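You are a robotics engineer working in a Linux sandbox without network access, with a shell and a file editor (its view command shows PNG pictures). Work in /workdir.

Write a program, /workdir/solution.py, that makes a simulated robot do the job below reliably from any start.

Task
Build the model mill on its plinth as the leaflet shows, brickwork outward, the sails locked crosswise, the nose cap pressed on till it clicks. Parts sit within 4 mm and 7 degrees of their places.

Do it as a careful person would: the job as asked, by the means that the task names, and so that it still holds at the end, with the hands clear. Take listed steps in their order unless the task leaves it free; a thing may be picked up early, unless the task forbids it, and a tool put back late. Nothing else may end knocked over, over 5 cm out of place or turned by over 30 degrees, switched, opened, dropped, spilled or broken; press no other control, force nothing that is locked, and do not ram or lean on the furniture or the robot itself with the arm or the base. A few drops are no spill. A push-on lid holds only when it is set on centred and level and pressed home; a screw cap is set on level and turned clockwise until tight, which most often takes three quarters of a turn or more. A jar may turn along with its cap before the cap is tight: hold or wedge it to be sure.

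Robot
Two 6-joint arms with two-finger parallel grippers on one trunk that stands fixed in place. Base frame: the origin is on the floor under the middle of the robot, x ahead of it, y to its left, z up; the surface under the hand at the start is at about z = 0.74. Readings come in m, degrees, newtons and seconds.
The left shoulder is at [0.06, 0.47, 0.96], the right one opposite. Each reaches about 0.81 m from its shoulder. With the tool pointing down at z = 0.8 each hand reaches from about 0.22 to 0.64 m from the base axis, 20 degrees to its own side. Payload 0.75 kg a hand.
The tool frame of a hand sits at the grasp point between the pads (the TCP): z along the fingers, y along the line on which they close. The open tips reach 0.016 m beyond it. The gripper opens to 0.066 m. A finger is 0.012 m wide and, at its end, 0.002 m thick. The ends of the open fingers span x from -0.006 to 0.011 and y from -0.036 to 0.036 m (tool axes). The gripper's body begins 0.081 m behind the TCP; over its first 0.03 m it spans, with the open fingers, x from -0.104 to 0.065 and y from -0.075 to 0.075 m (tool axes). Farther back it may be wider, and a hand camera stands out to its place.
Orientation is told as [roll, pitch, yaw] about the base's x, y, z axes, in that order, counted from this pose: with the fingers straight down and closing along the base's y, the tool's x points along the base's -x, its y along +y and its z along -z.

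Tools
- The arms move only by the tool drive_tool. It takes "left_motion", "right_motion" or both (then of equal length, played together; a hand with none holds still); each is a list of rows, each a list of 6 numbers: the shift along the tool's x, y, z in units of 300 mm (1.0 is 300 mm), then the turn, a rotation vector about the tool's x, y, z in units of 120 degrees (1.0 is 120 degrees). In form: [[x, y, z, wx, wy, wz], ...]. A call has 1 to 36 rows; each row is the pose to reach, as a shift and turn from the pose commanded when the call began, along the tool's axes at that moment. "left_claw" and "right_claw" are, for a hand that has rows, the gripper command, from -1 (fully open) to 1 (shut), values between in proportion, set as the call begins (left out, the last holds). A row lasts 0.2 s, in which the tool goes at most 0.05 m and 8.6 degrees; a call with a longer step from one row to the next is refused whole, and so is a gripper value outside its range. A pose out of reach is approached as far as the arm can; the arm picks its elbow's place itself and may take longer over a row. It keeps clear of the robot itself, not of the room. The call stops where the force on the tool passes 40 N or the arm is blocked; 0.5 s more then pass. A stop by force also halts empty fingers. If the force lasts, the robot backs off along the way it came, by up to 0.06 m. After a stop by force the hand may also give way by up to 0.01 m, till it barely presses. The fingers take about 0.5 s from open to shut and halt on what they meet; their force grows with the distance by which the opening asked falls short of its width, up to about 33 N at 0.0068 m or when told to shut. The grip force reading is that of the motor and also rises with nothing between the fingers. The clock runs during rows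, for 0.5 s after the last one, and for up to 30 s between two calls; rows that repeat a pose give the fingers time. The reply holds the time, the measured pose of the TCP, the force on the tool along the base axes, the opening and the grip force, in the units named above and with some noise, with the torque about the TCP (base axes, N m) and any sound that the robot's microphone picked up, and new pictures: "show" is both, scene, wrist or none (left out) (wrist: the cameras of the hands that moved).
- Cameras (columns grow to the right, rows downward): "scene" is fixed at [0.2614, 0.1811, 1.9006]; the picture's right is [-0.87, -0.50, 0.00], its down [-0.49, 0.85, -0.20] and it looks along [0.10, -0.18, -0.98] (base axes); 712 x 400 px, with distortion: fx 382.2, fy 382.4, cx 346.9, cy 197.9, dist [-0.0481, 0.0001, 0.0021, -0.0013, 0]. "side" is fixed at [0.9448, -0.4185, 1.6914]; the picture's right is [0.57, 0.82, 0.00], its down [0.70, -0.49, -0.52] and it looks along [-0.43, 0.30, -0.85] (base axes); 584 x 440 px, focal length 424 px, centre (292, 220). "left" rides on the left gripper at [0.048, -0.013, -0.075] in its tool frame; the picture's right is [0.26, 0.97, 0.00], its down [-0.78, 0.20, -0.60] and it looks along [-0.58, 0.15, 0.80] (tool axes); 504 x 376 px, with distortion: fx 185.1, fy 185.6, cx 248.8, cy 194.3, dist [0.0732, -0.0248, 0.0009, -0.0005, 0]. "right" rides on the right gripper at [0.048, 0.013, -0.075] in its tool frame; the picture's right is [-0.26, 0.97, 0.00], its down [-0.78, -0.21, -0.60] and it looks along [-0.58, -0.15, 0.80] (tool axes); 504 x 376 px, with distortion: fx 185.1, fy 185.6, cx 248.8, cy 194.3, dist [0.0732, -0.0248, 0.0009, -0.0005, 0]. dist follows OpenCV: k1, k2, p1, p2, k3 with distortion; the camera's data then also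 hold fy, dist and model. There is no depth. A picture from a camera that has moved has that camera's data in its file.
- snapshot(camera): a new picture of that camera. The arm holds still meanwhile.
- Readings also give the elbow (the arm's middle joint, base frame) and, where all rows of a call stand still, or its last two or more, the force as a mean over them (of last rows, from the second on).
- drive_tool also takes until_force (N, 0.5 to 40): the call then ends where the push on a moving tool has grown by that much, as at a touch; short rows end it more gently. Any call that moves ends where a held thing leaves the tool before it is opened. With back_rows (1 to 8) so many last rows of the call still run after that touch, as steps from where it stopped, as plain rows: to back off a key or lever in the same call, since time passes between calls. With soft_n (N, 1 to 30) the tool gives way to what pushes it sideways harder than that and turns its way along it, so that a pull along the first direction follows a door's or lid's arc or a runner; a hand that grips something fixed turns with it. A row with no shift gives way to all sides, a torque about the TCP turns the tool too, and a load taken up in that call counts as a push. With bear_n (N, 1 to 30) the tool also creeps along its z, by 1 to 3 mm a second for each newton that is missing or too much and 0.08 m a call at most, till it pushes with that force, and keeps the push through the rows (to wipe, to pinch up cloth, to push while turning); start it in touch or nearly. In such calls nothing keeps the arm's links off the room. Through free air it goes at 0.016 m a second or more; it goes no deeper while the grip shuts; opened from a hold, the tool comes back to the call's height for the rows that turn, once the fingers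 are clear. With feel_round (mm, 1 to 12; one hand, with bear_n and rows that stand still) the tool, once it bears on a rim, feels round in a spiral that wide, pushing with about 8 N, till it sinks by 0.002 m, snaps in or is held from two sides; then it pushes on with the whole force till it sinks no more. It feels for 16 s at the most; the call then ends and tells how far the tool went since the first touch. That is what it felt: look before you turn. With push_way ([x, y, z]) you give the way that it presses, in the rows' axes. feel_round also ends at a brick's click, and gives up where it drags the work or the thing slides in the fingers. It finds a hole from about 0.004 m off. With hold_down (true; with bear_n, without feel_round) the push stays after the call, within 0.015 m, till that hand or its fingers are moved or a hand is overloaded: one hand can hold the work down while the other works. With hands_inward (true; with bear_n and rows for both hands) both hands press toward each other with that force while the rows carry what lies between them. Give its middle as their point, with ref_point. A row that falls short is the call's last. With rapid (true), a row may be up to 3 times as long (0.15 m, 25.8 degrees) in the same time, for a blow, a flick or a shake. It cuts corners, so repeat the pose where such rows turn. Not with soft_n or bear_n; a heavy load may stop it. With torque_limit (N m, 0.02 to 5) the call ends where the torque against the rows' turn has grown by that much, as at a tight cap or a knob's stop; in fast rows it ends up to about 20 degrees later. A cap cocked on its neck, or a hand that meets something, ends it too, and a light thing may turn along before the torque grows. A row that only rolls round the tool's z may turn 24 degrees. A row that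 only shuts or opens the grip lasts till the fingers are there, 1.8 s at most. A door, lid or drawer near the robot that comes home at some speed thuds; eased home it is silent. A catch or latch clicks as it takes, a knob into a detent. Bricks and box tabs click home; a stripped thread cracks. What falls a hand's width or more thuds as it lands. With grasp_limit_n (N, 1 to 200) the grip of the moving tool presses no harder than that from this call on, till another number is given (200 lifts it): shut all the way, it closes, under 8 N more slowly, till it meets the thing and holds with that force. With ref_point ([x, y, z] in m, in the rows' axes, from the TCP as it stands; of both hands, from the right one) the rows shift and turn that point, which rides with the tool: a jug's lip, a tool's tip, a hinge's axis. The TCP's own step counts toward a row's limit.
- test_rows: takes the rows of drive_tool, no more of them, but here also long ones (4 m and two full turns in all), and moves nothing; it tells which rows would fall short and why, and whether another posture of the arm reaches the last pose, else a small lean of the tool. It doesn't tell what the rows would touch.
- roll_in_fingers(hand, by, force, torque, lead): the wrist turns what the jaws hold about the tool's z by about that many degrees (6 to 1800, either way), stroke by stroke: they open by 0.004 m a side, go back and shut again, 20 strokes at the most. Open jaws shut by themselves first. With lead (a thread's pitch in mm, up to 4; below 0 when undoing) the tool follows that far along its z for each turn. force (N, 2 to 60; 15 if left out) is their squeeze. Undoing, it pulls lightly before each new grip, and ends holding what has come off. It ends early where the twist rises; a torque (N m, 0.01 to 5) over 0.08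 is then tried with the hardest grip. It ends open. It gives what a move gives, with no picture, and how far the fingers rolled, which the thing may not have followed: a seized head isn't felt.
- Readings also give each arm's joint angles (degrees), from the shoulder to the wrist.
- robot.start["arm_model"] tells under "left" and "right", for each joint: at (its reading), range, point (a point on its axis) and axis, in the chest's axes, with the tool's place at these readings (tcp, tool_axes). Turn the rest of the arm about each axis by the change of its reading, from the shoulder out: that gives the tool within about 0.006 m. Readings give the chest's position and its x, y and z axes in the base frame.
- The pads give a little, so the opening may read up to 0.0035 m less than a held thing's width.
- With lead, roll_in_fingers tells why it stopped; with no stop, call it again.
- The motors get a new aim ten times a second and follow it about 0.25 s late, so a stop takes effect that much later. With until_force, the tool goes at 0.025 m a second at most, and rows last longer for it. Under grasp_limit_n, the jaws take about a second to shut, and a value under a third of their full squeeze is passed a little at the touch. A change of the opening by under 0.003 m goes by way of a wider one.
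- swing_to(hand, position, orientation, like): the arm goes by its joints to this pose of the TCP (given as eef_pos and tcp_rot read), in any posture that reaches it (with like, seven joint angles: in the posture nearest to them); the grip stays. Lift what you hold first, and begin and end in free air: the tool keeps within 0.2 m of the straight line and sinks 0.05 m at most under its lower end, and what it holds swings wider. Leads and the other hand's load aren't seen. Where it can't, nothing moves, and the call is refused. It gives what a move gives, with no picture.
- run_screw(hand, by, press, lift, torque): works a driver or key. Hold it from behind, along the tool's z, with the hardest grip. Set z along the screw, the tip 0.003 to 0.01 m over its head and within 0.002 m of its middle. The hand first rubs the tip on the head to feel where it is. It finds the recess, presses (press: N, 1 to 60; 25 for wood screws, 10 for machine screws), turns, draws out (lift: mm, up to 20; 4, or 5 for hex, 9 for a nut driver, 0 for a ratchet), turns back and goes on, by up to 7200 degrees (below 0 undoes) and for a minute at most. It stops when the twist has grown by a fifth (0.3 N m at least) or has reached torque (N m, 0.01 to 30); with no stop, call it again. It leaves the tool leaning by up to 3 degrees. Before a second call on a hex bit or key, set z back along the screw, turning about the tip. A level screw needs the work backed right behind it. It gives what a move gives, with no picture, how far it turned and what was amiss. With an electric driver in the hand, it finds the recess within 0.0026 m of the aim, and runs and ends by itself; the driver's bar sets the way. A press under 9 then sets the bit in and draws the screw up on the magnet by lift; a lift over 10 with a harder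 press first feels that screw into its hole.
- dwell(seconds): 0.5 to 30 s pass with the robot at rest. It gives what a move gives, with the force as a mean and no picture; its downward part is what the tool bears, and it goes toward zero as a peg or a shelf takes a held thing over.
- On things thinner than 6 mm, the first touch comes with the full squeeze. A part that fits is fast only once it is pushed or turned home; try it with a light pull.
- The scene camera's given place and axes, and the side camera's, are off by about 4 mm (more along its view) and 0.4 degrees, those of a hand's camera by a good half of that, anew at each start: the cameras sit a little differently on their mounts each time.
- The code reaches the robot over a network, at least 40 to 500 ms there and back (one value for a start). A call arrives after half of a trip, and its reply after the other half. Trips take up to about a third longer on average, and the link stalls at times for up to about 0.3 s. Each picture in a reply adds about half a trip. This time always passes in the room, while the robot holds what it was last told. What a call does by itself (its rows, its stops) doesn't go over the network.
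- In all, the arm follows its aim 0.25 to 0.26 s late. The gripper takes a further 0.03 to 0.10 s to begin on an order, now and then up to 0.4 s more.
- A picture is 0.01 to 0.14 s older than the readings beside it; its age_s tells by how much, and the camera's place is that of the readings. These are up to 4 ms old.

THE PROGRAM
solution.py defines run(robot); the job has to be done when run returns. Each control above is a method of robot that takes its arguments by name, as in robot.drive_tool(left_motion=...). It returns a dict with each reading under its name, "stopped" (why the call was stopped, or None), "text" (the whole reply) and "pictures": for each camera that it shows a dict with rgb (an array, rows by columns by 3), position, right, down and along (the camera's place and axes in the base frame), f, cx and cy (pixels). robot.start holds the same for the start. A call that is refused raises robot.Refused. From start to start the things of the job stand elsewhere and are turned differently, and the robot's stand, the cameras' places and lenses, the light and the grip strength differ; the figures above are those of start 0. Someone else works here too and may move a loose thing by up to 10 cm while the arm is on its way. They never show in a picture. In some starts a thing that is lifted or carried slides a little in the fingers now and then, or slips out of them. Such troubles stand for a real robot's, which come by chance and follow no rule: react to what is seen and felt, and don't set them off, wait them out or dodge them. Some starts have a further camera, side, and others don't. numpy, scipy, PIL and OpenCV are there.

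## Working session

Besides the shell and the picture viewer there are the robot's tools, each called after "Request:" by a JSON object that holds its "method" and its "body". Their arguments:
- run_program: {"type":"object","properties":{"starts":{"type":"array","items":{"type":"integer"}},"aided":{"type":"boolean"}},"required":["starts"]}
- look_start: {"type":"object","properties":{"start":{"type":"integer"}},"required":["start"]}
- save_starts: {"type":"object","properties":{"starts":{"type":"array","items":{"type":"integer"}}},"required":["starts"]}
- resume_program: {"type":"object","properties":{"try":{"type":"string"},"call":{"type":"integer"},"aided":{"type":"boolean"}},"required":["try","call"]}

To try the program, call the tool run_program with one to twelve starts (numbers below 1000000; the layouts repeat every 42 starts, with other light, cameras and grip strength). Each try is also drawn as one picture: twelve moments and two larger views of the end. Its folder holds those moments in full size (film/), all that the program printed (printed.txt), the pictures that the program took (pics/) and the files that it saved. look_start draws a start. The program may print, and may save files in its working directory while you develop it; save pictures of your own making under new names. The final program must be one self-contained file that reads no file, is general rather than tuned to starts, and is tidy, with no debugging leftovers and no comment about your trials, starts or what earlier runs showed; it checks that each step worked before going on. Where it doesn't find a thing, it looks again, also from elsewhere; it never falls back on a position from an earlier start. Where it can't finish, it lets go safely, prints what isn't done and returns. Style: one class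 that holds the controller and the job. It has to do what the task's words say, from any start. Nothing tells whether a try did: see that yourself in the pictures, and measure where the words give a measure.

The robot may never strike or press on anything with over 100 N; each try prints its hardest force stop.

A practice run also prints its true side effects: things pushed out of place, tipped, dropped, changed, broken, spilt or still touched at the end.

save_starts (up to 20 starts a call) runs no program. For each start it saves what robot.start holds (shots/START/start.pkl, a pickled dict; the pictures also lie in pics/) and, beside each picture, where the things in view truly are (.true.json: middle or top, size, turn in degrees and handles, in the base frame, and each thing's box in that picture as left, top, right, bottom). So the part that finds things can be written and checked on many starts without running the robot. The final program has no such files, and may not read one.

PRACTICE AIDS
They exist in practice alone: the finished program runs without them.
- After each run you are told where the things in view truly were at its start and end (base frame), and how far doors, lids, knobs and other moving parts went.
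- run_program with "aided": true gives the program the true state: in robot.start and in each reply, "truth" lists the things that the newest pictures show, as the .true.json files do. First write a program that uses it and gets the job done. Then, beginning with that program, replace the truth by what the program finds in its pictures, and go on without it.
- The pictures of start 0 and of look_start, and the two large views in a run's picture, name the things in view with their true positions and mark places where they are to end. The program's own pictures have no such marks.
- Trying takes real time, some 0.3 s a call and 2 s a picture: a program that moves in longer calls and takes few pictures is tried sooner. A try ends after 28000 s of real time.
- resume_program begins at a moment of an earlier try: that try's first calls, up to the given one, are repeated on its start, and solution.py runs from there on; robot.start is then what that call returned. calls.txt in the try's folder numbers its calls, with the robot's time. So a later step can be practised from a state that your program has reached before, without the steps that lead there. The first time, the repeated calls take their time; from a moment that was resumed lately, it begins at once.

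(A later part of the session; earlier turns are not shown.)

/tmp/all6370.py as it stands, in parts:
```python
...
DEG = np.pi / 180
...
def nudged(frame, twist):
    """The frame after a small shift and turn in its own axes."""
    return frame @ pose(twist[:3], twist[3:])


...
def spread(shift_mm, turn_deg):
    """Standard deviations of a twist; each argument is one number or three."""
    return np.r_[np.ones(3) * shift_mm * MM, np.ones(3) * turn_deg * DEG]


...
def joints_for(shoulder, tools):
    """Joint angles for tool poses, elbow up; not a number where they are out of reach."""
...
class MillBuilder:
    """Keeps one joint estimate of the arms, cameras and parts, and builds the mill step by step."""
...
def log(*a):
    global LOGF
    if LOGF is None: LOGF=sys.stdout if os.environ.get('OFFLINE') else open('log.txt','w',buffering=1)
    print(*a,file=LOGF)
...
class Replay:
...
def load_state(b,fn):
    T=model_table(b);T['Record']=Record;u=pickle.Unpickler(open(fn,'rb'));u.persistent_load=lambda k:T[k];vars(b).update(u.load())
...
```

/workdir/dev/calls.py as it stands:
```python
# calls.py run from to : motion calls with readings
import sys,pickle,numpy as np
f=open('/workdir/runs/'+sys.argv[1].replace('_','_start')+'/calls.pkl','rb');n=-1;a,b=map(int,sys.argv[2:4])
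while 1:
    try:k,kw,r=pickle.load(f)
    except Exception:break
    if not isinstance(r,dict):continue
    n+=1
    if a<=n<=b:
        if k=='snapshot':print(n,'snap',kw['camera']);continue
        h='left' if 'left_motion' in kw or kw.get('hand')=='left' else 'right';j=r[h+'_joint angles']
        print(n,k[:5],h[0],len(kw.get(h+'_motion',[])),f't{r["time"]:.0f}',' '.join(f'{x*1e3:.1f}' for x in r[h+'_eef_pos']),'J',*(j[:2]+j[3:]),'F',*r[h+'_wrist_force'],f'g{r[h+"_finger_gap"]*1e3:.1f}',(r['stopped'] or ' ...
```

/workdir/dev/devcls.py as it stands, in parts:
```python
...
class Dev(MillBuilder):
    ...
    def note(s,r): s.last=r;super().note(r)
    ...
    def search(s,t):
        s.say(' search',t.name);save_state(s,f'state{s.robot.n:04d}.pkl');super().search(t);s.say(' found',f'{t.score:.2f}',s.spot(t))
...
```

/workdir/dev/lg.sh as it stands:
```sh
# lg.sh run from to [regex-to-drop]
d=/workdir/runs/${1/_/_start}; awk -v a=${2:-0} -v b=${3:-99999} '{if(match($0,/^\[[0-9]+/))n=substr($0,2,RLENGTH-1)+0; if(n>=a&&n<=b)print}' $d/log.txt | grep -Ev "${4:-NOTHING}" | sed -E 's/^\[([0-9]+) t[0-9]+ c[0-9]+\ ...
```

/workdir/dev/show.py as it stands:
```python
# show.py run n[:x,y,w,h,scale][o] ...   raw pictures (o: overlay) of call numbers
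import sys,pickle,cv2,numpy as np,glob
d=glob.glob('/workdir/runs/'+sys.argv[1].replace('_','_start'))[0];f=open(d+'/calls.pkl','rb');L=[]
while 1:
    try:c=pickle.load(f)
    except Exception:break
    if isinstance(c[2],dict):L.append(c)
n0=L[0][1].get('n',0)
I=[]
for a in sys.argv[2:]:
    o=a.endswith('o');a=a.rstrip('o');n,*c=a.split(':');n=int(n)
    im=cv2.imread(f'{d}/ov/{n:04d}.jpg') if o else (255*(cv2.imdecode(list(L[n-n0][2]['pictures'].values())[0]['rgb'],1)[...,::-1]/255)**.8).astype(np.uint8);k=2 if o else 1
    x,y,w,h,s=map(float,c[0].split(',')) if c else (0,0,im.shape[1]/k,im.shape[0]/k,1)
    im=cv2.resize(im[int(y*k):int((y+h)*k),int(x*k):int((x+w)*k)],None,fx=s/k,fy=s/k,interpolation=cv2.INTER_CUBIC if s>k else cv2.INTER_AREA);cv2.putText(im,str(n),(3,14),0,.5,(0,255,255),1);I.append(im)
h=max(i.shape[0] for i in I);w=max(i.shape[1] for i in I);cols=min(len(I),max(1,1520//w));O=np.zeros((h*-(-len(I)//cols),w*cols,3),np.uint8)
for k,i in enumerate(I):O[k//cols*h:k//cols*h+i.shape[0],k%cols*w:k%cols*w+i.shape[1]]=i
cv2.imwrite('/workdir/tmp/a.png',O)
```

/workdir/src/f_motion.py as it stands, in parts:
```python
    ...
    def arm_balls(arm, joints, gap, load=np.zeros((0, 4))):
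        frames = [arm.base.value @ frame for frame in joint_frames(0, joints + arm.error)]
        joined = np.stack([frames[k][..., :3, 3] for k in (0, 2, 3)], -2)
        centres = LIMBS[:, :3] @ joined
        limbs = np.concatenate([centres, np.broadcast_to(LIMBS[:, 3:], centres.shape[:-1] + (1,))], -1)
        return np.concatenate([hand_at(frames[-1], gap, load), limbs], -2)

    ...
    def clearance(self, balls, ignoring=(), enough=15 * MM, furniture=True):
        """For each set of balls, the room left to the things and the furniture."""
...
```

```bash
cd /workdir; bash dev/lg.sh 020_8 484 512 | cut -c1-150; python3 dev/calls.py 020_8 489 506 | grep drive;  python3 dev/show.py 020_8 491o 492o 494o 505o 511o 512o
```

```text
484 look l head:.78 darksail:.82 lighsail:.80
484 saw [.6 -.1 21.1 .6 -.4 0] read [-.3 1 20.7] base [.1 -.3 -.2 .7 -.1 .1]
486 look r head:.90 darksail:.88 lighsail:.78
487 look l head:.76 darksail:.81 lighsail:.78
489 lined [-.3 .1 13.4 0 0 -.2]
491 look r widestor:.39 head:.86 darksail:.89 lighsail:.78
492 look l head:.77 darksail:.80 lighsail:.76
492 saw [.1 0 7.6 .4 -.6 -2.4] read [-.5 1.1 7.5] base [.1 0 -.2 .7 0 0]
494 look l head:.79 darksail:.78 lighsail:.72
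494 home [-1.2 .9 5.9 -.7 -1.8 -.1] base [3.2 1.4 .6 -.1 1.7 .1]
498 look l head:.80 darksail:.76 lighsail:.76
498 home [-.3 .6 6.1 -.7 -1.9 1] base [3.1 1.5 .3 .2 1.4 .4]
502 look l head:.80 darksail:.77 lighsail:.75
502 home [-.2 .6 6.1 -.5 -1.1 1.2] base [2 .8 .1 .8 1 .5]
505 look l head:.80 darksail:.77 lighsail:.78
505 home [-.3 .2 6.2 -.6 -.6 .9] base [1.7 1.2 0 .6 .7 .8]
511 look r head:.79 darksail:.82 lighsail:.73
512 look l head:.79 darksail:.72 lighsail:.73
512 left [-.2 .7 7.1 2.9 3.6 1.3] base [.4 .5 -.3 .7 -.2 1.5]
512 TROUBLE the light sail does not sit in its place add/fit/fit
512 STEP light sail
489 drive r 3 t752 352.5 15.3 970.9 J 78.9 47.5 62.1 -75.9 88.6 63.3 F -0.8 -1.4 -1.0 g15.0 
490 drive r 5 t753 358.6 15.8 969.9 J 78.3 47.9 61.5 -76.2 88.0 62.8 F -1.0 -0.3 -0.6 g15.0 
493 drive r 6 t756 364.0 17.4 972.5 J 77.8 47.9 60.9 -76.2 87.1 62.6 F -1.2 -5.1 -1.0 g15.0 
495 drive r 3 t758 359.1 15.8 970.2 J 78.2 47.7 61.8 -76.2 87.6 63.0 F 1.4 4.2 -0.8 g15.0 
496 drive r 3 t759 359.5 15.7 970.3 J 78.2 47.6 62.1 -76.3 87.4 63.3 F 0.6 4.8 -1.7 g15.0 
497 drive r 5 t761 363.8 17.3 972.2 J 77.8 47.7 61.5 -76.6 86.9 62.5 F -2.6 -6.3 -0.3 g15.0 
499 drive r 3 t762 359.4 15.3 969.5 J 78.2 47.7 62.0 -76.3 87.6 63.4 F 0.0 2.0 -1.2 g15.0 
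500 drive r 3 t764 359.6 15.7 970.8 J 78.2 47.5 62.0 -76.2 87.4 63.2 F 0.7 4.7 -1.3 g15.0 
501 drive r 4 t765 362.4 16.4 971.4 J 77.9 47.5 61.8 -76.3 87.0 62.7 F -2.5 -7.9 -1.1 g15.0 
503 drive r 3 t767 360.0 14.2 970.5 J 78.1 47.3 62.4 -76.2 87.4 63.3 F -1.0 -1.1 -1.5 g15.0 
504 drive r 4 t768 362.1 16.2 971.0 J 77.9 47.6 61.8 -76.3 87.1 62.8 F -1.0 -0.4 -0.5 g15.0 
506 drive r 3 t770 359.9 15.0 969.4 J 78.1 47.4 62.4 -76.1 87.2 63.4 F 0.3 2.6 -1.9 g15.0 
```

View /workdir/tmp/a.png

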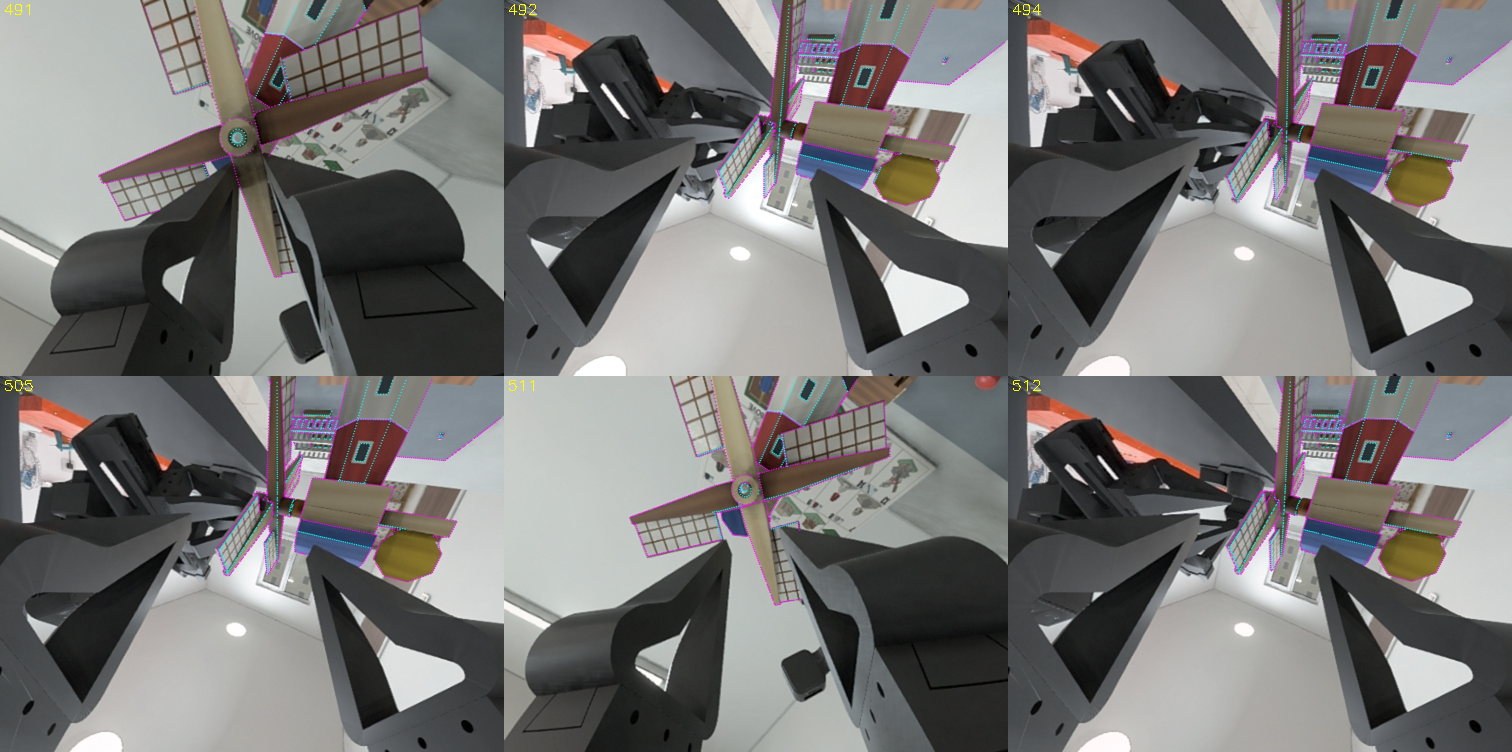

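```bash
cd /workdir; bash dev/lg.sh 020_4 560 800 'look' | cut -c1-150; python3 dev/calls.py 020_4 380 392 | grep drive
```

```text
562 saw [-.9 -3.9 43.7 1.2 .8 0] read [-2 1.3 42.4] base [2.2 .1 0 -1.1 .8 -1.7]
569 lined [-.1 .8 46.4 0 0 0]
572 saw [.4 -.3 41 -.3 -.2 0] read [.5 1.9 40.6] base [1.1 -.1 -.2 -.9 .1 -.6]
575 saw [-.2 -.2 38.5 -1.1 -.8 0] read [1.1 .8 38.3] base [.9 -.2 -.1 -1 .2 .3]
577 home [-.8 2.4 25.4 .1 .4 0] base [1 -.5 -.2 -.9 -.1 -1.4]
579 home [-.4 2.5 11.4 -.5 -.2 0] base [.9 -.6 -.3 -.7 .1 -.7]
581 home [-1 2.3 .4 .7 .5 0] base [1.3 -.1 -.2 -1 0 -1.8]
586 left [-.7 -.4 1.5 4.1 -3.4 0] base [1.6 0 -.3 -.5 -.1 -1.5]
586 DONE dark sail
586 STEP light sail
586 take right light sail cost 3 w 16 slant 0 at [-16 0 0] dir [.5 0 -.9]
599 took gap 15 15 [.2 .8 -2.1 -1.9 .2 -.6]
599 fit light sail right [66.1 56.6 76.3 -132.5 74.4 101]
609 lined [.2 .3 30.9 0 -.2 0]
612 saw [-1.9 2.7 27.3 .2 -.8 .1] read [.7 1.5 26] base [1.8 .9 -.1 -.3 .9 -.2]
617 lined [.6 .2 30.1 0 0 -.2]
620 saw [-1.3 3.3 27.3 .5 -.7 0] read [.7 2.3 26.7] base [1.4 .8 -.1 -.4 .7 0]
627 lined [.1 .7 30.1 0 -.4 .1]
630 saw [-1.1 .9 23.1 .2 .2 0] read [.3 .2 23.1] base [.6 .6 -.2 -.4 .3 .9]
635 lined [.8 -.3 13 -.6 .3 -.1]
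638 saw [-2.1 .4 8.8 1.1 -1 5.1] read [.2 1.5 9.3] base [.6 1 .3 0 -.3 -.4]
641 saw [-1.8 -.3 6.9 .7 -1.5 2.9] read [1.2 .1 5.9] base [.9 1 0 -.7 .7 -.5]
643 home [0 -.2 7.2 .6 -2.5 4.1] base [3.7 2 .3 -.7 1.1 -.6]
646 home [-1.3 -.7 2.8 .4 -.2 1.6] base [1.6 1.4 -.2 -.3 .3 .6]
648 home [-1.1 -.6 2 .6 -1.4 3.9] base [2.7 1.6 -.1 -.6 .8 -.2]
654 home [-1.4 -.4 2 1 -1.6 3.3] base [2.7 1.4 -.2 -.7 .9 -.6]
657 home [-1.4 -.3 1.9 1.1 -1 2.6] base [1.6 1.6 -.3 -.8 .5 -.4]
662 left [-.7 .8 2.5 2.1 2.5 -.4] base [1.7 1.5 -.3 -.6 .3 .4]
662 DONE light sail
662 STEP nose cap
667 inspect nose cap .77 [.4 -.2 -.3 .9 -.8 -.2] at [-116.7 60.6 9.3] up [0 0 1]
667 take left nose cap cost .7 w 18 slant 0 at [0 0 8.5] dir [.1 .2 -1]
681 took gap 16.6 16.6 [-.6 -.1 1 .5 .6 -.6]
681 fit nose cap left [-70 27.5 101.2 84.6 69.6 -103]
694 lined [-.4 -.1 12.6 0 .1 0]
697 saw [-3.2 -.7 10 -.4 -.4 0] read [-.9 -1.9 7.4] base [.8 -1.3 0 .3 .6 -.2]
702 lined [-.4 -.2 12.4 0 .1 0]
705 saw [-1.5 -.6 9.6 -1 .4 0] read [-.3 -2 7.6] base [.1 -.9 0 .5 -.3 0]
710 lined [.8 -.8 12.8 -.1 0 0]
713 saw [-1 -.7 8.8 -2.2 .5 0] read [.1 -1.9 7.6] base [-.1 -1 -.1 .8 -.2 .6]
716 saw [-.6 .5 8 -1.5 2.5 0] read [.5 -2.3 6] base [-.2 -1 0 .8 -1 .9]
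719 saw [2.7 -.6 2.2 -3.8 -11.5 0] read [.7 -1.8 2.3] base [-.4 -1 -.4 .6 -.3 1.5]
721 home [2.6 -.7 1.5 -2.7 .3 0] base [-.1 -.8 -.3 .5 -.9 1.9]
740 braced gap 46.9 [35.4 61.4 43.7 108.8 47.1 -18.5]
741 squeeze 2 [1.4 -1.4 1.2 -.2 0 .3] brace [-.1 .2 .3] F [-4 2.1 -1.2] [-5.1 -5.9 -.4]
742 squeeze 4 [1.5 -1.4 .8 0 .2 .4] brace [-.6 .5 1.4] F [-7.6 2.9 -.8] [1.2 -2.4 -.4]
743 squeeze 6 [1.9 -.3 -.6 .2 .2 .5] brace [-1.2 1 2.9] F [-9.9 3 0] [8.1 -1 -1]
744 squeeze 8 [1.7 -.2 -.8 .2 .3 .6] brace [-2.1 1.2 3.3] F [-12.5 1.2 -.6] [.7 -6.2 1]
745 squeeze 11 [2 .8 -1.1 .5 .2 .6] brace [-3 1.8 4.2] F [-15.1 .3 -.1] [14.8 -.1 -1.3]
   SOUND 746 heard: snap
746 squeeze 14 [3.7 6.8 -7.1 1.4 -.1 .5] brace [-13 8.8 3.2] F [-17.2 -.5 1.3] [7.6 -8.5 -1.4]
755 left [-.7 1.4 1.8 3.1 2.8 0] base [2.8 -2.7 -.4 .1 0 1.7]
755 DONE nose cap
755 END 11 nose cap 174
380 drive l 1 t623 299.6 292.0 812.6 J 23.1 8.1 138.6 40.3 32.6 -155.6 F 1.2 -1.0 0.0 g28.6 
381 drive l 21 t628 263.2 296.6 780.3 J 55.2 13.8 139.9 -38.1 33.5 71.5 F 1.3 -0.8 2.2 g28.6 
382 drive l 8 t629 265.4 289.2 781.2 J 57.5 14.3 139.9 -43.6 33.5 87.3 F 0.9 0.1 2.3 g28.6 
384 drive l 10 t632 270.1 291.5 763.6 J 56.7 18.3 139.8 -49.0 30.8 92.5 F 0.6 -2.8 -0.3 g28.6 
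385 drive l 10 t635 267.6 291.6 762.4 J 56.9 18.3 140.3 -49.5 30.2 92.6 F 2.4 -2.3 -0.7 g28.6 
386 drive l 10 t637 267.0 290.0 762.5 J 57.3 18.3 140.2 -49.9 30.2 93.1 F 1.0 -3.6 -3.6 g28.6 
387 drive l 10 t640 268.3 289.3 763.1 J 57.4 18.4 140.2 -50.7 30.4 94.3 F 1.6 -3.1 -1.1 g28.6 
389 drive l 10 t642 263.1 310.0 759.2 J 56.2 19.2 140.7 -47.2 33.0 78.5 F -1.9 0.2 6.3 g29.1 stopped in row 7 
390 drive l 1 t644 263.1 310.9 759.9 J 56.1 19.1 140.7 -46.8 33.3 78.2 F -0.6 -0.3 -0.9 g29.1 
391 drive l 7 t646 268.2 284.4 783.9 J 57.7 14.2 139.1 -43.7 34.0 87.1 F -1.6 0.0 -0.5 g29.1 
392 drive l 9 t649 275.0 257.1 813.2 J 57.3 8.8 136.5 -36.3 34.0 107.1 F 0.7 0.9 -1.2 g29.1 
```

```bash
cd /workdir; cat dev/off.py dev/harness.py dev/calls.py; ls runs/020_start4/state*; python3 dev/show.py 020_4 383o 388o 401o
```

```text
import os,sys
os.environ['OFFLINE']='1';os.environ['OMP_NUM_THREADS']='1';os.environ['OPENBLAS_NUM_THREADS']='1'
sys.path.insert(0,'/workdir');import mk
_fn=f'/tmp/all{os.getpid()}.py';_s=mk.source()+open('/workdir/dev/harness.py').read();open(_fn,'w').write(_s);exec(compile(_s,_fn,'exec'))
def use(n): exec(compile(open(f'/workdir/dev/{n}.py').read(),f'/workdir/dev/{n}.py','exec'),globals());return globals()
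def free_survey(cls,d,upto=999):
    b=cls(Replay(d));R=b.robot;done=set();b.views=[]
    while R.i+1<len(R.L) and R.n<upto:
        k,kw,r=R.L[R.i+1]
        if k!='snapshot':b.note(getattr(R,k)());continue
        c=[c for c in b.cameras+[a.camera for a in b.arms] if c.name==kw['camera']][0]
        if c.holder and c not in done:done.add(c);b.calibrate_camera(c.holder)
        elif not b.mat.known:b.find_mat();b.find_leaflet([b.look(c) for c in b.cameras])
        else:b.views.append(b.look(c))
    return b
def _hook(t,e,tb):
    for f in traceback.extract_tb(tb)[-4:]:print(' ',f.name,f.lineno,f.line[:150])
    print(t.__name__,e)
sys.excepthook=_hook
import pickle,time,os,sys,gzip,resource,traceback
np.set_printoptions(precision=2,suppress=True,linewidth=170)
cv2.setNumThreads(1)
LOGF=None
def log(*a):
    global LOGF
    if LOGF is None: LOGF=sys.stdout if os.environ.get('OFFLINE') else open('log.txt','w',buffering=1)
    print(*a,file=LOGF)
def mmdeg(t): return (t/spread(1,1)).round(1)
class Rec:
    def __init__(s,r):
        s.r=r;s.start=r.start;s.Refused=r.Refused;s.n=0;s.t=0;s.truth={};s.f=open('calls.pkl','wb');s.save('start',{},r.start)
    def save(s,k,kw,r):
        if isinstance(r,dict):
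            s.t=r.get('time',s.t);r=dict(r);r['pictures']={c:{**p,'rgb':cv2.imencode('.png',np.asarray(p['rgb'],np.uint8),[cv2.IMWRITE_PNG_COMPRESSION,1])[1]} for c,p in (r.get('pictures') or {}).items()}
            for l in r.get('text','').split('\n'):
                if any(w in l for w in('sound','click','thud','heard')): log('   SOUND',s.n,l)
        pickle.dump((k,kw,r),s.f);s.f.flush()
    def __getattr__(s,k):
        def call(**kw):
            try:r=getattr(s.r,k)(**kw)
            except s.Refused as e:s.save(k,kw,str(e));log('REFUSED',k,e);raise
            s.n+=1;s.save(k,kw,r);return r
        return call
def load_calls(d):
    L=[];f=open(d+'/calls.pkl','rb')
    while True:
        try:L.append(pickle.load(f))
        except Exception:return L
def unpack(r): return {**r,'pictures':{c:{**p,'rgb':cv2.imdecode(p['rgb'],1)} for c,p in r['pictures'].items()}}
class Diverged(BaseException):pass
class Replay:
    class Refused(Exception):pass
    def __init__(s,d,n=0):
        s.L=[c for c in load_calls(d)];s.start=unpack(s.L[0][2]);s.n=n;s.t=0
        s.i=[i for i,c in enumerate(s.L) if isinstance(c[2],dict)][n]
    def __getattr__(s,k):
        def call(**kw):
            s.i+=1
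            if s.i>=len(s.L):raise Diverged('end')
            k0,kw0,r=s.L[s.i]
            if k0!=k or kw0.get('camera')!=kw.get('camera'):raise Diverged(f'call {s.n+1}: {k} {kw.get("camera")} vs {k0} {kw0.get("camera")}')
            if isinstance(r,str):raise s.Refused(r)
            s.n+=1;s.t=r.get('time',s.t);return unpack(r)
        return call
class Pk(pickle.Pickler):
    def persistent_id(s,o):
        if o is Record:return 'Record'
        if isinstance(o,Record) and id(o) in s.models:return s.models[id(o)]
def model_table(b):
    T={t.name:t.model for t in(b.mat,b.plinth,b.leaflet)};T.update({s.name:s.model for s in b.steps});T.update(f0=b.fingers[0],f1=b.fingers[1]);return T
def save_state(b,fn,**more):
    with open(fn,'wb') as f:
        p=Pk(f,2);p.models={id(m):n for n,m in model_table(b).items()};p.dump({**{k:v for k,v in vars(b).items() if k not in('robot','steps','views')},**more})
def load_state(b,fn):
    T=model_table(b);T['Record']=Record;u=pickle.Unpickler(open(fn,'rb'));u.persistent_load=lambda k:T[k];vars(b).update(u.load())
def slim(v): return Record(**{**vars(v),'image':None,'distances':None,'tints':{}})
def overlay(b,v,sc=2,only=None,crop=None):
    o=cv2.resize((255*(v.rgb[...,::-1]/255)**.75).astype(np.uint8),None,fx=sc,fy=sc,interpolation=cv2.INTER_CUBIC)
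    for t in b.things() if only is None else only:
        _,f,bl=b.sight(v,b.where(t),t);e=visible_edges(v,t.model,f,bl,2000)
        for p,ol in zip(e.pixels,e.outline):cv2.circle(o,tuple(np.rint(((p+.5)*sc-.5)*16).astype(int).tolist()),12,(255,0,255) if ol else (255,255,0),-1,cv2.LINE_AA,4)
    if crop is not None:
        c=project(v,carry(inverse(v.pose),crop[0]));w,h=crop[1:];x,y=np.clip(c-[w,h],0,v.size-[2*w,2*h]);o=o[int(y*sc):int(y*sc)+int(2*h*sc),int(x*sc):int(x*sc)+int(2*w*sc)]
    return o
def montage(I,cols,out):
    h=max(i.shape[0] for i in I);w=max(i.shape[1] for i in I);O=np.zeros((h*((len(I)+cols-1)//cols),w*cols,3),np.uint8)
    for k,i in enumerate(I):O[k//cols*h:k//cols*h+i.shape[0],k%cols*w:k%cols*w+i.shape[1]]=i
    cv2.imwrite(out,O)
def short(t): return ''.join(w[:4] for w in t.name.replace('window ','').split())
# calls.py run from to : motion calls with readings
import sys,pickle,numpy as np
f=open('/workdir/runs/'+sys.argv[1].replace('_','_start')+'/calls.pkl','rb');n=-1;a,b=map(int,sys.argv[2:4])
while 1:
    try:k,kw,r=pickle.load(f)
    except Exception:break
    if not isinstance(r,dict):continue
    n+=1
    if a<=n<=b:
        if k=='snapshot':print(n,'snap',kw['camera']);continue
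        h='left' if 'left_motion' in kw or kw.get('hand')=='left' else 'right';j=r[h+'_joint angles']
        print(n,k[:5],h[0],len(kw.get(h+'_motion',[])),f't{r["time"]:.0f}',' '.join(f'{x*1e3:.1f}' for x in r[h+'_eef_pos']),'J',*(j[:2]+j[3:]),'F',*r[h+'_wrist_force'],f'g{r[h+"_finger_gap"]*1e3:.1f}',(r['stopped'] or '')[:17])
runs/020_start4/state0005.pkl
runs/020_start4/state0047.pkl
runs/020_start4/state0070.pkl
runs/020_start4/state0085.pkl
runs/020_start4/state0103.pkl
runs/020_start4/state0123.pkl
runs/020_start4/state0144.pkl
runs/020_start4/state0161.pkl
runs/020_start4/state0183.pkl
runs/020_start4/state0245.pkl
runs/020_start4/state0276.pkl
runs/020_start4/state0317.pkl
runs/020_start4/state0337.pkl
runs/020_start4/state0352.pkl
runs/020_start4/state0375.pkl
runs/020_start4/state0391.pkl
runs/020_start4/state0408.pkl
runs/020_start4/state0456.pkl
runs/020_start4/state0474.pkl
runs/020_start4/state0511.pkl
runs/020_start4/state0531.pkl
runs/020_start4/state0586.pkl
runs/020_start4/state0599.pkl
runs/020_start4/state0662.pkl
runs/020_start4/state0681.pkl
```

View /workdir/tmp/a.png

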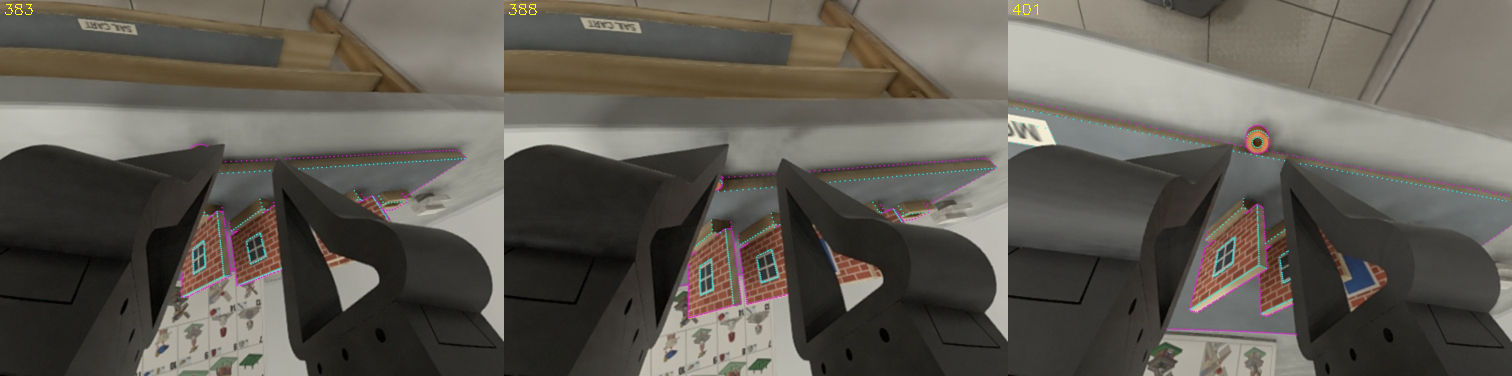

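```bash
cd /workdir; cat > dev/txt.py <<'E'
# txt.py run from to : reply lines that are not readings
import sys,pickle,re
f=open('/workdir/runs/'+sys.argv[1].replace('_','_start')+'/calls.pkl','rb');n=-1;a,b=map(int,sys.argv[2:4])
while 1:
    try:k,kw,r=pickle.load(f)
    except Exception:break
    if not isinstance(r,dict):
        if a<=n<=b:print('REFUSED',r[:200])
        continue
    n+=1
    if a<=n<=b and k!='snapshot':print(n,' | '.join(l for l in r['text'].split('\n') if not re.match(r'(left_|right_|time|chest)',l))[:400])
E
python3 dev/txt.py 020_4 379 392
cat > tmp/texts.py <<'E'
import sys,pickle,re,glob,collections
C=collections.Counter();W={}
for d in sorted(glob.glob('/workdir/runs/020_start*'))+sorted(glob.glob('/workdir/runs/019_start*')):
    try:f=open(d+'/calls.pkl','rb')
    except Exception:continue
    n=-1
    while 1:
        try:k,kw,r=pickle.load(f)
        except Exception:break
        if not isinstance(r,dict):C['REF '+r[:80]]+=1;continue
        n+=1
        if k!='snapshot':
            for l in r['text'].split('\n'):
                if not re.match(r'(left_|right_|time|chest)',l):
                    t=re.sub(r'-?[\d.]+','#',l).replace('left','H').replace('right','H')[:230];C[t]+=1;W.setdefault(t,[]).append(d[14:].replace('start','')+':'+str(n))
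for t,c in C.most_common(30):print(c,t,W.get(t,[])[:4])
E
python3 tmp/texts.py
```

```text
380 left joints allow a turn about the tool's z of: [20.0, -330.0]
381 left joints allow a turn about the tool's z of: [30.0, -70.0]
382 left hand out of reach, approached as far as the arm can: row 2 (row 2: the arm would meet the robot's body; short by 0.004 m and 4.0 degrees) | left joints allow a turn about the tool's z of: [30.0, -50.0]
384 left joints allow a turn about the tool's z of: [30.0, -50.0]
385 left joints allow a turn about the tool's z of: [30.0, -50.0]
386 left joints allow a turn about the tool's z of: [30.0, -50.0]
387 left joints allow a turn about the tool's z of: [30.0, -50.0]
389 left joints allow a turn about the tool's z of: [20.0, -60.0] | stops so far: 1, the hardest at 60 N | stopped in row 7 (left hand): the force on the tool passed its limit at 60 N (the readings are from after the stop); the commanded pose is now the measured one
390 left joints allow a turn about the tool's z of: [20.0, -60.0] | stops so far: 1, the hardest at 60 N
391 left joints allow a turn about the tool's z of: [40.0, -60.0] | stops so far: 1, the hardest at 60 N
392 left joints allow a turn about the tool's z of: [280.0, -60.0] | stops so far: 1, the hardest at 60 N
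8788 H joints allow a turn about the tool's z of: [#, #] ['020_1:2', '020_1:4', '020_1:5', '020_1:7']
582 stops so far: #, the hardest at # N ['020_4:389', '020_4:390', '020_4:391', '020_4:392']
131 hardest press of base, trunk or arm so far: # N ['019_8:336', '019_8:337', '019_8:338', '019_8:339']
131 stops so far: # ['019_8:336', '019_8:337', '019_8:338', '019_8:339']
37 H hand out of reach, approached as far as the arm can: row # (row #: joint # at its end (# is at the shoulder); short by # m and # degrees) ['019_5:732', '019_5:750', '019_5:787', '019_5:788']
8 stopped in row # (H hand): the force on the tool passed its limit at # N (the readings are from after the stop); the commanded pose is now the measured one ['020_4:389', '019_36:381', '019_4:84', '019_4:85']
6 heard: thud ['019_1:682', '019_1:757', '019_5:678', '019_5:834']
2 H hand out of reach, approached as far as the arm can: row # (row #: the arm would meet the robot's body; short by # m and # degrees) ['020_4:382', '019_8:335']
2 the H upper arm leant on something, up to # N ['019_8:336', '019_8:337']
1 heard: snap ['020_4:746']
1 stopped in row # (H hand): the held thing H the tool; the commanded pose is now the measured one ['019_7:87']
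1 stopped in row # (H hand): the arm was blocked (upper arm on something outside); the commanded pose is now the measured one ['019_8:336']
```

```bash
cd /workdir/dev; cat > ../tmp/q1.py <<'E'
import sys;sys.path.insert(0,'/workdir/dev')
from off import *
d='/workdir/runs/020_start4'
R=Replay(d);b=MillBuilder(R);load_state(b,d+'/state0375.pkl');L=[c for c in R.L if isinstance(c[2],dict)]
a=b.arms[0];cmd=a.commanded
for n in range(376,392):
    k,kw,r=L[n]
    if k=='snapshot':continue
    b.note(r)
    if 'left_motion' in kw:
        rows=[nudged(cmd,np.array(x)*spread(300,120)) for x in kw['left_motion']];cmd=rows[-1]
    B=b.arm_balls(a,a.joints,a.gap);i=np.argmin(B[:-6,0]-B[:-6,3])
    g=b.clearance(B[:,None],enough=.1);j=g.argmin()
    print(n,'J',a.joints/DEG,'cmd',joints_for(a.shoulder,cmd)/DEG,'rear',B[i]*1e3,'min',j,B[j]*1e3,round(g[j]*1e3,1))
    if n==382:print(joints_for(a.shoulder,np.array(rows))/DEG)
E
python3 ../tmp/q1.py
```

```text
376 J [-60.57  31.55 107.07  21.66  71.48 117.4 ] cmd [-60.99  30.56 106.62  21.52  71.99 117.42] rear [178.76 173.49 898.35  42.  ] min 84 [178.76 173.49 898.35  42.  ] 14.3
378 J [-23.07   8.12 138.44 -40.42  32.85 156.02] cmd [-23.36   7.36 138.44 -40.65  32.62 155.62] rear [227.89 284.81 949.41  42.  ] min 45 [323.09 268.16 825.     6.98] 12.2
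380 J [-23.05   8.09 138.5  -40.34  32.74 155.61] cmd [-23.36   7.36 138.44 -40.65  32.62 155.62] rear [228.13 284.55 949.35  42.  ] min 45 [314.5  280.42 820.99   6.98] 15.0
381 J [-55.23  13.81 139.9   38.1   33.48 -71.46] cmd [-55.81  13.57 139.97  38.45  33.68 -72.43] rear [214.67 248.86 970.46  54.  ] min 82 [199.5  281.36 853.58  30.  ] 19.6
382 J [-57.49  14.27 139.93  43.61  33.5  -87.35] cmd [ -63.67   14.45  139.81   57.96   33.78 -128.95] rear [206.05 243.98 968.82  54.  ] min 0 [273.3  277.81 766.99   1.99] 17.7
[[ -57.44   13.85  140.03   42.38   33.73  -83.81]
 [ -59.06   14.13  140.1    46.31   33.78  -95.17]
 [ -60.68   14.41  140.16   50.25   33.82 -106.54]
 [ -62.3    14.69  140.23   54.18   33.87 -117.9 ]
 [ -63.44   14.89  140.27   56.93   33.86 -125.84]
 [ -63.92   14.97  140.04   58.11   33.82 -129.25]
 [ -63.92   14.97  140.04   58.11   33.82 -129.25]
 [ -63.67   14.45  139.81   57.96   33.78 -128.95]]
384 J [-56.65  18.3  139.79  49.12  30.81 -92.63] cmd [ -61.73   17.97  139.46   63.36   31.64 -133.34] rear [209.52 245.58 950.86  54.  ] min 3 [270.17 281.34 746.9    1.99] 4.8
385 J [-56.94  18.3  140.27  49.63  30.25 -92.73] cmd [ -62.69   18.03  139.44   64.33   31.78 -134.31] rear [207.14 246.77 949.94  54.  ] min 3 [267.48 281.47 745.71   1.99] 3.6
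386 J [-57.3   18.3  140.26  49.94  30.2  -93.19] cmd [ -62.69   18.1   139.32   64.33   32.03 -134.31] rear [205.81 245.88 949.95  54.  ] min 3 [266.93 279.81 745.82   1.99] 3.8
387 J [-57.44  18.32 140.21  50.87  30.35 -94.46] cmd [ -62.69   18.17  139.21   64.32   32.29 -134.31] rear [205.35 245.37 949.99  54.  ] min 3 [268.55 278.95 746.44   1.99] 4.4
389 J [-56.27  19.21 140.76  47.36  33.01 -78.81] cmd [ -61.05   21.92  138.25   69.47   31.42 -138.42] rear [208.09 249.7  944.42  54.  ] min 3 [260.29 303.49 742.08   1.99] 0.0
390 J [-56.19  19.11 140.7   46.91  33.36 -78.31] cmd [ -61.05   21.92  138.25   69.47   31.42 -138.42] rear [208.58 249.63 944.96  54.  ] min 3 [260.26 304.5  742.78   1.99] 0.7
391 J [-57.8   14.18 139.17  43.76  33.99 -87.3 ] cmd [ -63.25   15.86  138.52   68.69   35.11 -149.15] rear [206.74 240.2  971.04  54.  ] min 0 [276.19 272.64 769.72   1.99] 18.5
```

View /workdir/start0/pics/000_side.png

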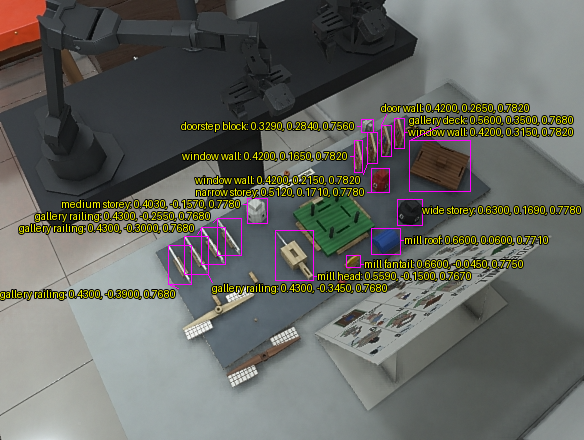

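```bash
cd /workdir; cat > tmp/ta.py <<'E'
import re,sys,glob
for d in sorted(glob.glob('runs/020_start*')):
    buf=[];cur=''
    for l in open(d+'/log.txt'):
        l=re.sub(r'^\[(\d+) t\d+ c\d+\] +',r'\1 ',l.strip()).replace('-0.0','0').replace('.0 ',' ').replace(' 0.',' .').replace('-0.','-.').replace('[0.','[.')
        if ' fit ' in l and 'rail' in l:print(d[14:],l)
        if ' lined' in l:buf=[l]
        elif ' saw' in l:buf.append(l.split(' ',1)[1].split(' base')[0])
        elif 'TRIAL A rail' in l:print('    ',' '.join(buf))
E
python3 tmp/ta.py
```

```text
3 353 fit back railing right [35.5 62.5 38.3 41.2 57 111.0]
     374 lined [-.5 .3 12.3 .3 .2 0] saw [.1 -.2 5.3 -.1 .1 .5] read [-1 -1.7 6.0] saw [.1 -.2 3.8 0 -.4 .1] read [-.2 -1.2 4.0]
3 481 fit left railing left [-50.1 36.3 82.3 34.2 46.8 111.7]
     494 lined [-.5 .1 11.7 .2 .1 .0] saw [-.6 -1.3 4.3 .1 .3 .7] read [-2.5 -2.2 5.0] saw [.5 -1 3 -.1 -.2 .3] read [-.1 -2 3.5]
     533 lined [-.1 -.7 12.1 -.1 .1 .0] saw [-.1 1.9 5 .8 .7 .1] read [-.1 3.5 5.4] saw [.1 -.4 2.9 -.1 -.5 .3] read [.3 .3 2.8]
3 556 fit right railing right [55.5 48.8 58.6 -29.8 57.7 -109.4]
     612 lined [-.5 -.4 11.9 -.1 .1 -.1] saw [.9 1.7 6.9 .4 -.4 -.5] read [1 2.3 7.1] saw [.6 .8 3 .3 -.3 .7] read [.1 0 3.4]
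31 459 fit back railing right [34.4 57.5 47.2 43.3 54.9 -75.6]
     506 lined [-.2 -.7 11.7 0 0 -.4] saw [-.6 .1 5 0 -.5 .8] read [-3.4 -.9 5.2] saw [0 .7 4.6 0 .2 .3] read [-1.1 .7 4.3]
31 573 fit left railing right [65.8 58.9 45.5 -48.9 61.2 -96.3]
     601 lined [.5 -.5 12.5 -.1 0 .0] saw [1.6 -4.9 8.5 -.5 -.4 .6] read [.1 -5 9.0]
31 691 fit left railing right [66.6 62.9 40.3 -51.7 64.2 -95.1]
     708 lined [.2 .2 12.4 .1 0 .2] saw [.8 2.4 7.5 -.2 -.2 -.6] read [.1 2.7 8.3] saw [-1.6 -1.6 8.1 -.5 .1 -.4] read [-1.2 -1.3 8.4]
31 804 fit left railing right [66.5 60.5 44.7 -52.2 61.5 -93.8]
     815 lined [-.2 0 11.8 -.1 .1 -.2] saw [-1.7 3.7 7.3 0 -.6 .4] read [-4.3 4.3 8.6]
     860 lined [-.7 -.2 12.6 -.1 .1 0] saw [1.7 -.8 9.2 -1.7 -.3 -.1] read [1.5 -1.9 8.5]
36 396 fit back railing right [35.9 60.7 42.8 43.1 53.1 105.7]
     443 lined [-.6 .6 8.8 .1 .1 0] saw [.2 .1 5.1 -.2 .1 .8] read [1.3 1.1 4.9] saw [.6 -.5 8.6 -.4 -.2 .7] read [2.1 .2 8.0]
36 531 fit left railing left [-46.6 34.2 84.7 26.6 43.4 -60.7]
     561 lined [.1 -.2 11.5 0 -.2 .0] saw [-.3 -.5 6.6 .1 .4 .4] read [-.5 -1 6.5] saw [.1 .1 2.7 0 0 0] read [-.2 0 2.4]
36 618 fit right railing right [57.6 50.4 55.8 -32.7 59.5 -108.6]
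     641 lined [.2 1.4 11 .2 -.1 .2] saw [3.4 2 7.9 .3 -.4 -.6] read [3.6 2.1 8.4]
7 699 fit back railing right [29.1 64.2 35.2 38.8 59.8 106.0]
     724 lined [.1 -.8 13.9 -.3 -.1 0] saw [-1.6 2 9.8 -.5 .3 .7] read [-1.1 1.2 9.9]
9 399 fit back railing right [39.2 51.9 52.6 26 59.5 115.2]
     416 lined [-.4 -.9 10.5 -.1 .1 0] saw [-.3 1 5.5 .9 .2 1.9] read [-1.9 2.6 6.8] saw [.3 .4 3.2 .2 -.3 .7] read [-.2 -.2 3.3]
     465 lined [-.5 .6 11.6 0 .1 -.1] saw [.3 .1 4.3 -.3 .2 .2] read [1.1 -.9 4.5] saw [.3 .2 4.2 0 0 .3] read [.8 -.4 4.1]
9 489 fit left railing right [66.4 57.7 47.1 -47.9 64.3 80.2]
     537 lined [.7 -.1 11.9 0 .1 -.2] saw [-.6 1.8 6.1 .2 -.4 .7] read [-2.3 2.1 6.3] saw [-.7 .6 7.1 -.5 -.4 .5] read [-2.2 .7 7.2]
9 574 fit right railing right [47.1 50.5 49.1 -1.2 82.8 44.2]
     610 lined [-.6 -.2 11.6 -.2 -.1 .1] saw [0 .4 6.1 .1 -.1 .5] read [.4 1.2 6.1] saw [.2 -.1 3.7 -.1 -.2 .2] read [0 -.4 3.5]
9 653 fit front railing right [55.3 47.9 54.2 -.7 77.7 143.9]
     687 lined [-.8 -.2 11.7 0 0 -.1] saw [.2 .1 4.9 -.2 -.4 .1] read [-1 .3 5.0] saw [.4 -.2 2.7 -.4 .1 .4] read [-.2 -.1 2.6]
```

```bash
cd /workdir; ls shots/3/pics; python3 -c "
import json;d=json.load(open('shots/3/pics/000_scene.true.json'));print(json.dumps(d)[:900])"; bash dev/lg.sh 020_36 618 760 'look' | cut -c1-120 | head -70
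```

```text
000_left.json
000_left.png
000_left.true.json
000_right.json
000_right.png
000_right.true.json
000_scene.json
000_scene.png
000_scene.true.json
000_side.json
000_side.png
000_side.true.json
{"time_s": 0.0, "things": [{"name": "door wall", "centre": [0.37, 0.315, 0.782], "size": [0.071, 0.006, 0.061], "yaw": -30.0, "tilt": 0, "foot_top_z": [0.752, 0.813], "box": [430, 165, 443, 196]}, {"name": "window wall", "centre": [0.37, 0.215, 0.782], "size": [0.071, 0.006, 0.061], "yaw": -30.0, "tilt": 0, "foot_top_z": [0.752, 0.813], "box": [392, 173, 404, 205]}, {"name": "window wall", "centre": [0.37, 0.265, 0.782], "size": [0.071, 0.006, 0.061], "yaw": -30.0, "tilt": 0, "foot_top_z": [0.752, 0.813], "box": [411, 169, 423, 201]}, {"name": "window wall", "centre": [0.37, 0.365, 0.782], "size": [0.071, 0.006, 0.061], "yaw": -30.0, "tilt": 0, "foot_top_z": [0.752, 0.813], "box": [448, 161, 462, 192]}, {"name": "doorstep block", "centre": [0.445, 0.328, 0.763], "size": [0.032, 0.028, 0.025], "yaw": 10.0, "tilt": 0, "foot_top_z": [0.751, 0.776], "box": [440, 201, 455, 217]}, {"name": "ga
618 took gap 3.3 3.3 [.4 -.4 -.6 -.3 .6 .4]
618 fit right railing right [57.6 50.4 55.8 -32.7 59.5 -108.6]
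632 lined [.8 -.3 11.2 -.1 -2.9 -.2]
634 saw [-.6 0 9 .4 -3.2 -.5] read [-1.3 1.5 8.8] base [-.6 1.8 -.3 .1 -.2 .8]
634 TRIAL F railing 0 0
641 lined [.2 1.4 11 .2 -.1 .2]
643 saw [3.4 2 7.9 .3 -.4 -.6] read [3.6 2.1 8.4] base [-.5 2.5 .1 .4 -.1 1.3]
643 TRIAL A railing 0 0
652 lined [-.4 .2 10.5 2.9 -2.9 -.1]
654 saw [-.8 -2.8 4 3.1 -2.8 .1] read [-1.8 -3.3 4.4] base [-.4 1 0 .2 -.3 1.2]
656 saw [2.2 .6 7.7 .2 -.2 -.1] read [1.6 .8 7.6] base [-.6 1.6 -.1 .2 -.2 1.3]
656 TRIAL B railing 5 1.3
664 lined [.5 -1 10.8 2.8 -2.9 -.3]
666 saw [1.6 1.3 9.5 3.4 -3.5 .1] read [.8 1.4 9.8] base [-.6 1.9 0 .2 -.1 1.3]
666 TRIAL C railing -.5 -.5
670 lined [.3 .8 13.6 3.2 -3 .1]
672 saw [-1.2 .7 8.9 3.2 -3.2 -.8] read [-1.1 .6 9.4] base [-.7 2.1 -.1 .2 -.1 2.2]
672 TRIAL E railing .1 .1
680 lined [1 1.8 13.9 .3 -3 -.1]
682 saw [.7 1.2 8.9 .2 -3.2 .5] read [-.6 1.4 9] base [-.7 1.9 0 .2 -.3 2]
682 TRIAL F railing .1 .1
690 lined [.6 -1.3 10.8 2.8 -2.9 -.1]
692 saw [-1.6 .1 8.9 3.5 -3.6 -.2] read [-1.4 .2 9.2] base [-.7 2.3 -.1 .2 -.2 2.6]
697 lined [.4 1 13.1 2.9 -3 0]
699 saw [-.5 .1 8.9 3.2 -3.3 -.7] read [.2 -.2 9.1] base [-.1 1.9 -.1 .2 -.3 3.4]
706 lined [.2 .3 10.8 2.9 -2.9 0]
708 saw [0 -.5 9.1 1.6 -3.2 .7] read [-1.8 -2.1 8.7] base [-.4 .5 1 1.8 -.4 2.9]
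715 lined [2.3 -.2 11 3.1 -3.2 -.2]
717 saw [.1 -.5 8.8 2.2 -3.1 .2] read [-.7 -.8 7.9] base [-.6 .8 .6 1.4 -.3 3]
724 lined [.3 .9 10.2 2.9 -3 .4]
726 saw [.5 .2 9.1 3.4 -3.4 -.9] read [.8 .9 9.4] base [0 1.7 -.3 .1 -.2 3.9]
734 lined [-.6 -.4 10.8 2.7 -2.8 0]
736 saw [0 -.1 8.9 3.4 -3.7 -.6] read [-.2 -.3 8.9] base [0 1.4 -.2 .2 -.3 4.2]
742 lined [.5 .4 9.9 2.9 -3.1 -.1]
744 saw [0 -.6 8.9 3.5 -3.4 -.7] read [-1.1 -.6 9.1] base [-.6 1.5 -.1 .2 -.2 4.5]
751 lined [2.4 2.1 10.9 3.1 -3.2 .3]
753 saw [1.2 -.3 8.9 3.4 -3.1 .4] read [.4 -.7 9.1] base [-.3 1.4 0 .2 -.2 4.2]
753 TROUBLE the right railing does not go in add/fit/fit/pass_gate/pass_gate
754 END 8 left railing 189
```

```bash
cd /workdir; python3 -c "
import json;d=json.load(open('shots/3/pics/000_scene.true.json'));print({t['name']:t['size'] for t in d['things']})"
cat > tmp/gh.py <<'E'
import re,sys,glob,collections,numpy as np
H=collections.defaultdict(list)
for d in sorted(sum([glob.glob(f'runs/{r}_start*') for r in sys.argv[1:]],[])):
    for l in open(d+'/log.txt'):
        m=re.search(r' fit (.*) (left|right) \[',l)
        if m:cur=m[1].split()[-1] if 'sail' not in m[1] else m[1]
        m=re.search(r' (saw|left) \[([^]]*)\]',l)
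        if m:
            v=np.array(m[2].split(),float)
            if m[1]=='left':H[cur+' left'].append(v[2])
            elif np.hypot(*v[:2])>2 and abs(v[4])<1.5:H[cur].append(v[2])
for k in sorted(H):print(k,*np.sort(H[k]))
E
python3 tmp/gh.py 019 020
```

```text
{'door wall': [0.071, 0.006, 0.061], 'window wall': [0.071, 0.006, 0.061], 'doorstep block': [0.032, 0.028, 0.025], 'gallery deck': [0.132, 0.132, 0.034], 'gallery railing': [0.108, 0.004, 0.032], 'wide storey': [0.058, 0.058, 0.055], 'medium storey': [0.052, 0.052, 0.055], 'narrow storey': [0.046, 0.046, 0.055], 'mill head': [0.04, 0.032, 0.153], 'mill roof': [0.046, 0.054, 0.039], 'mill fantail': [0.037, 0.004, 0.047]}
cap 4.6 5.0 10.0
cap left -25.7 -24.4 -18.2 1.8 101.2
dark sail 39.3 43.7 43.7 43.9 44.2
dark sail left -3.1 -3.0 -2.9 1.5 1.6 1.6 1.8 1.9 1.9 2.0 56.2 59.4 62.3
deck left -0.1 0.1 0.1 0.2 0.2 0.2 0.3 0.3 0.3 0.6 0.6 0.6 0.7 0.7 0.7 0.7 0.9 0.9 0.9 45.6 45.7 45.7 45.7 46.0 46.7 47.7 47.7 47.8 48.4 50.3 50.3 50.5 51.0 51.2 51.5 51.6 52.4 53.4
doorstep left 0.1 0.1 0.2 0.2 0.3 0.3 0.3 0.3 0.3 52.2 54.0 63.6 64.0 67.3 69.1 72.2 73.2 78.7 78.7 81.8
fantail left -0.0 0.3 0.4 0.4 0.4 0.5 0.6 5.7 42.1 52.4
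head 18.2
head left -0.2 -0.1 -0.1 -0.1 -0.0 0.1 0.1 0.1 0.1
light sail 5.1 8.8 19.0 20.0 20.1 20.2 20.6 20.9 21.2 26.8 26.9 27.0 27.0 27.3 27.3 27.6 27.6
light sail left -6.9 2.5 4.6 7.0 7.1 85.2 103.9
railing 2.1 7.3 7.5 7.7 7.8 7.9 8.1 8.2 8.3 8.4 8.4 8.5 8.6 8.7 8.7 8.8 9.1 9.2 9.3 9.8
railing left -21.3 -11.8 -11.4 -0.2 0.1 0.3 0.3 0.6 0.7 0.7 0.7 0.8 0.8 0.8 0.8 0.9 0.9 1.0 1.2 1.3 65.5 82.3 84.7
ring 50.5 53.0 53.3 55.3 55.4
ring left 0.8 0.8 0.9 0.9 1.5 1.6 8.4 32.3 34.1 37.8 79.4 80.7 82.0 83.2 83.3 83.8 85.5 101.2
roof left -0.2 -0.1 -0.1 -0.1 -0.0 0.1 0.1 46.7 55.5 56.2 58.5 61.1 69.8
storey 18.2
storey left -0.1 -0.1 -0.0 0.0 0.0 0.0 0.0 0.1 0.1 0.1 0.1 0.1 0.1 0.1 0.1 0.1 0.2 0.2 0.2 0.2 0.2 0.2 0.3 0.3 0.3 0.3 0.7 45.0 45.4 47.0 47.1 47.3 47.5 48.3 48.7 48.8 49.9 49.9 50.4 50.8 50.9 53.5 56.7 56.9 57.3 59.1 59.2 63.1
wall 10.3 11.4 11.8 12.1 12.1 12.2 12.5 12.6 12.7 12.8 13.5 41.0 47.2 47.4 47.4 47.5
wall left -5.2 0.5 0.5 0.5 0.5 0.6 0.6 0.6 0.6 0.6 0.6 0.6 0.6 0.6 0.6 0.7 0.7 0.7 0.7 0.7 0.7 0.7 0.7 0.7 0.7 0.7 0.7 0.7 0.7 0.8 0.8 0.8 0.8 0.8 0.9 1.0 1.0 1.4 1.4 2.1 34.8 35.7 35.8 39.0 41.1 41.7 42.1 42.1 42.2 42.4 42.6 43.6 43.9 44.0 44.3 45.4 45.9 47.2 47.5 48.1 48.2 48.3 48.4 49.1 49.2 49.5 49.6 50.9 52.3 53.5 55.3 55.4 56.9 57.1 58.3 60.3 60.4 61.3 63.1 63.1 63.7 64.5 65.9 66.0 66.1 67.0 80.2
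```

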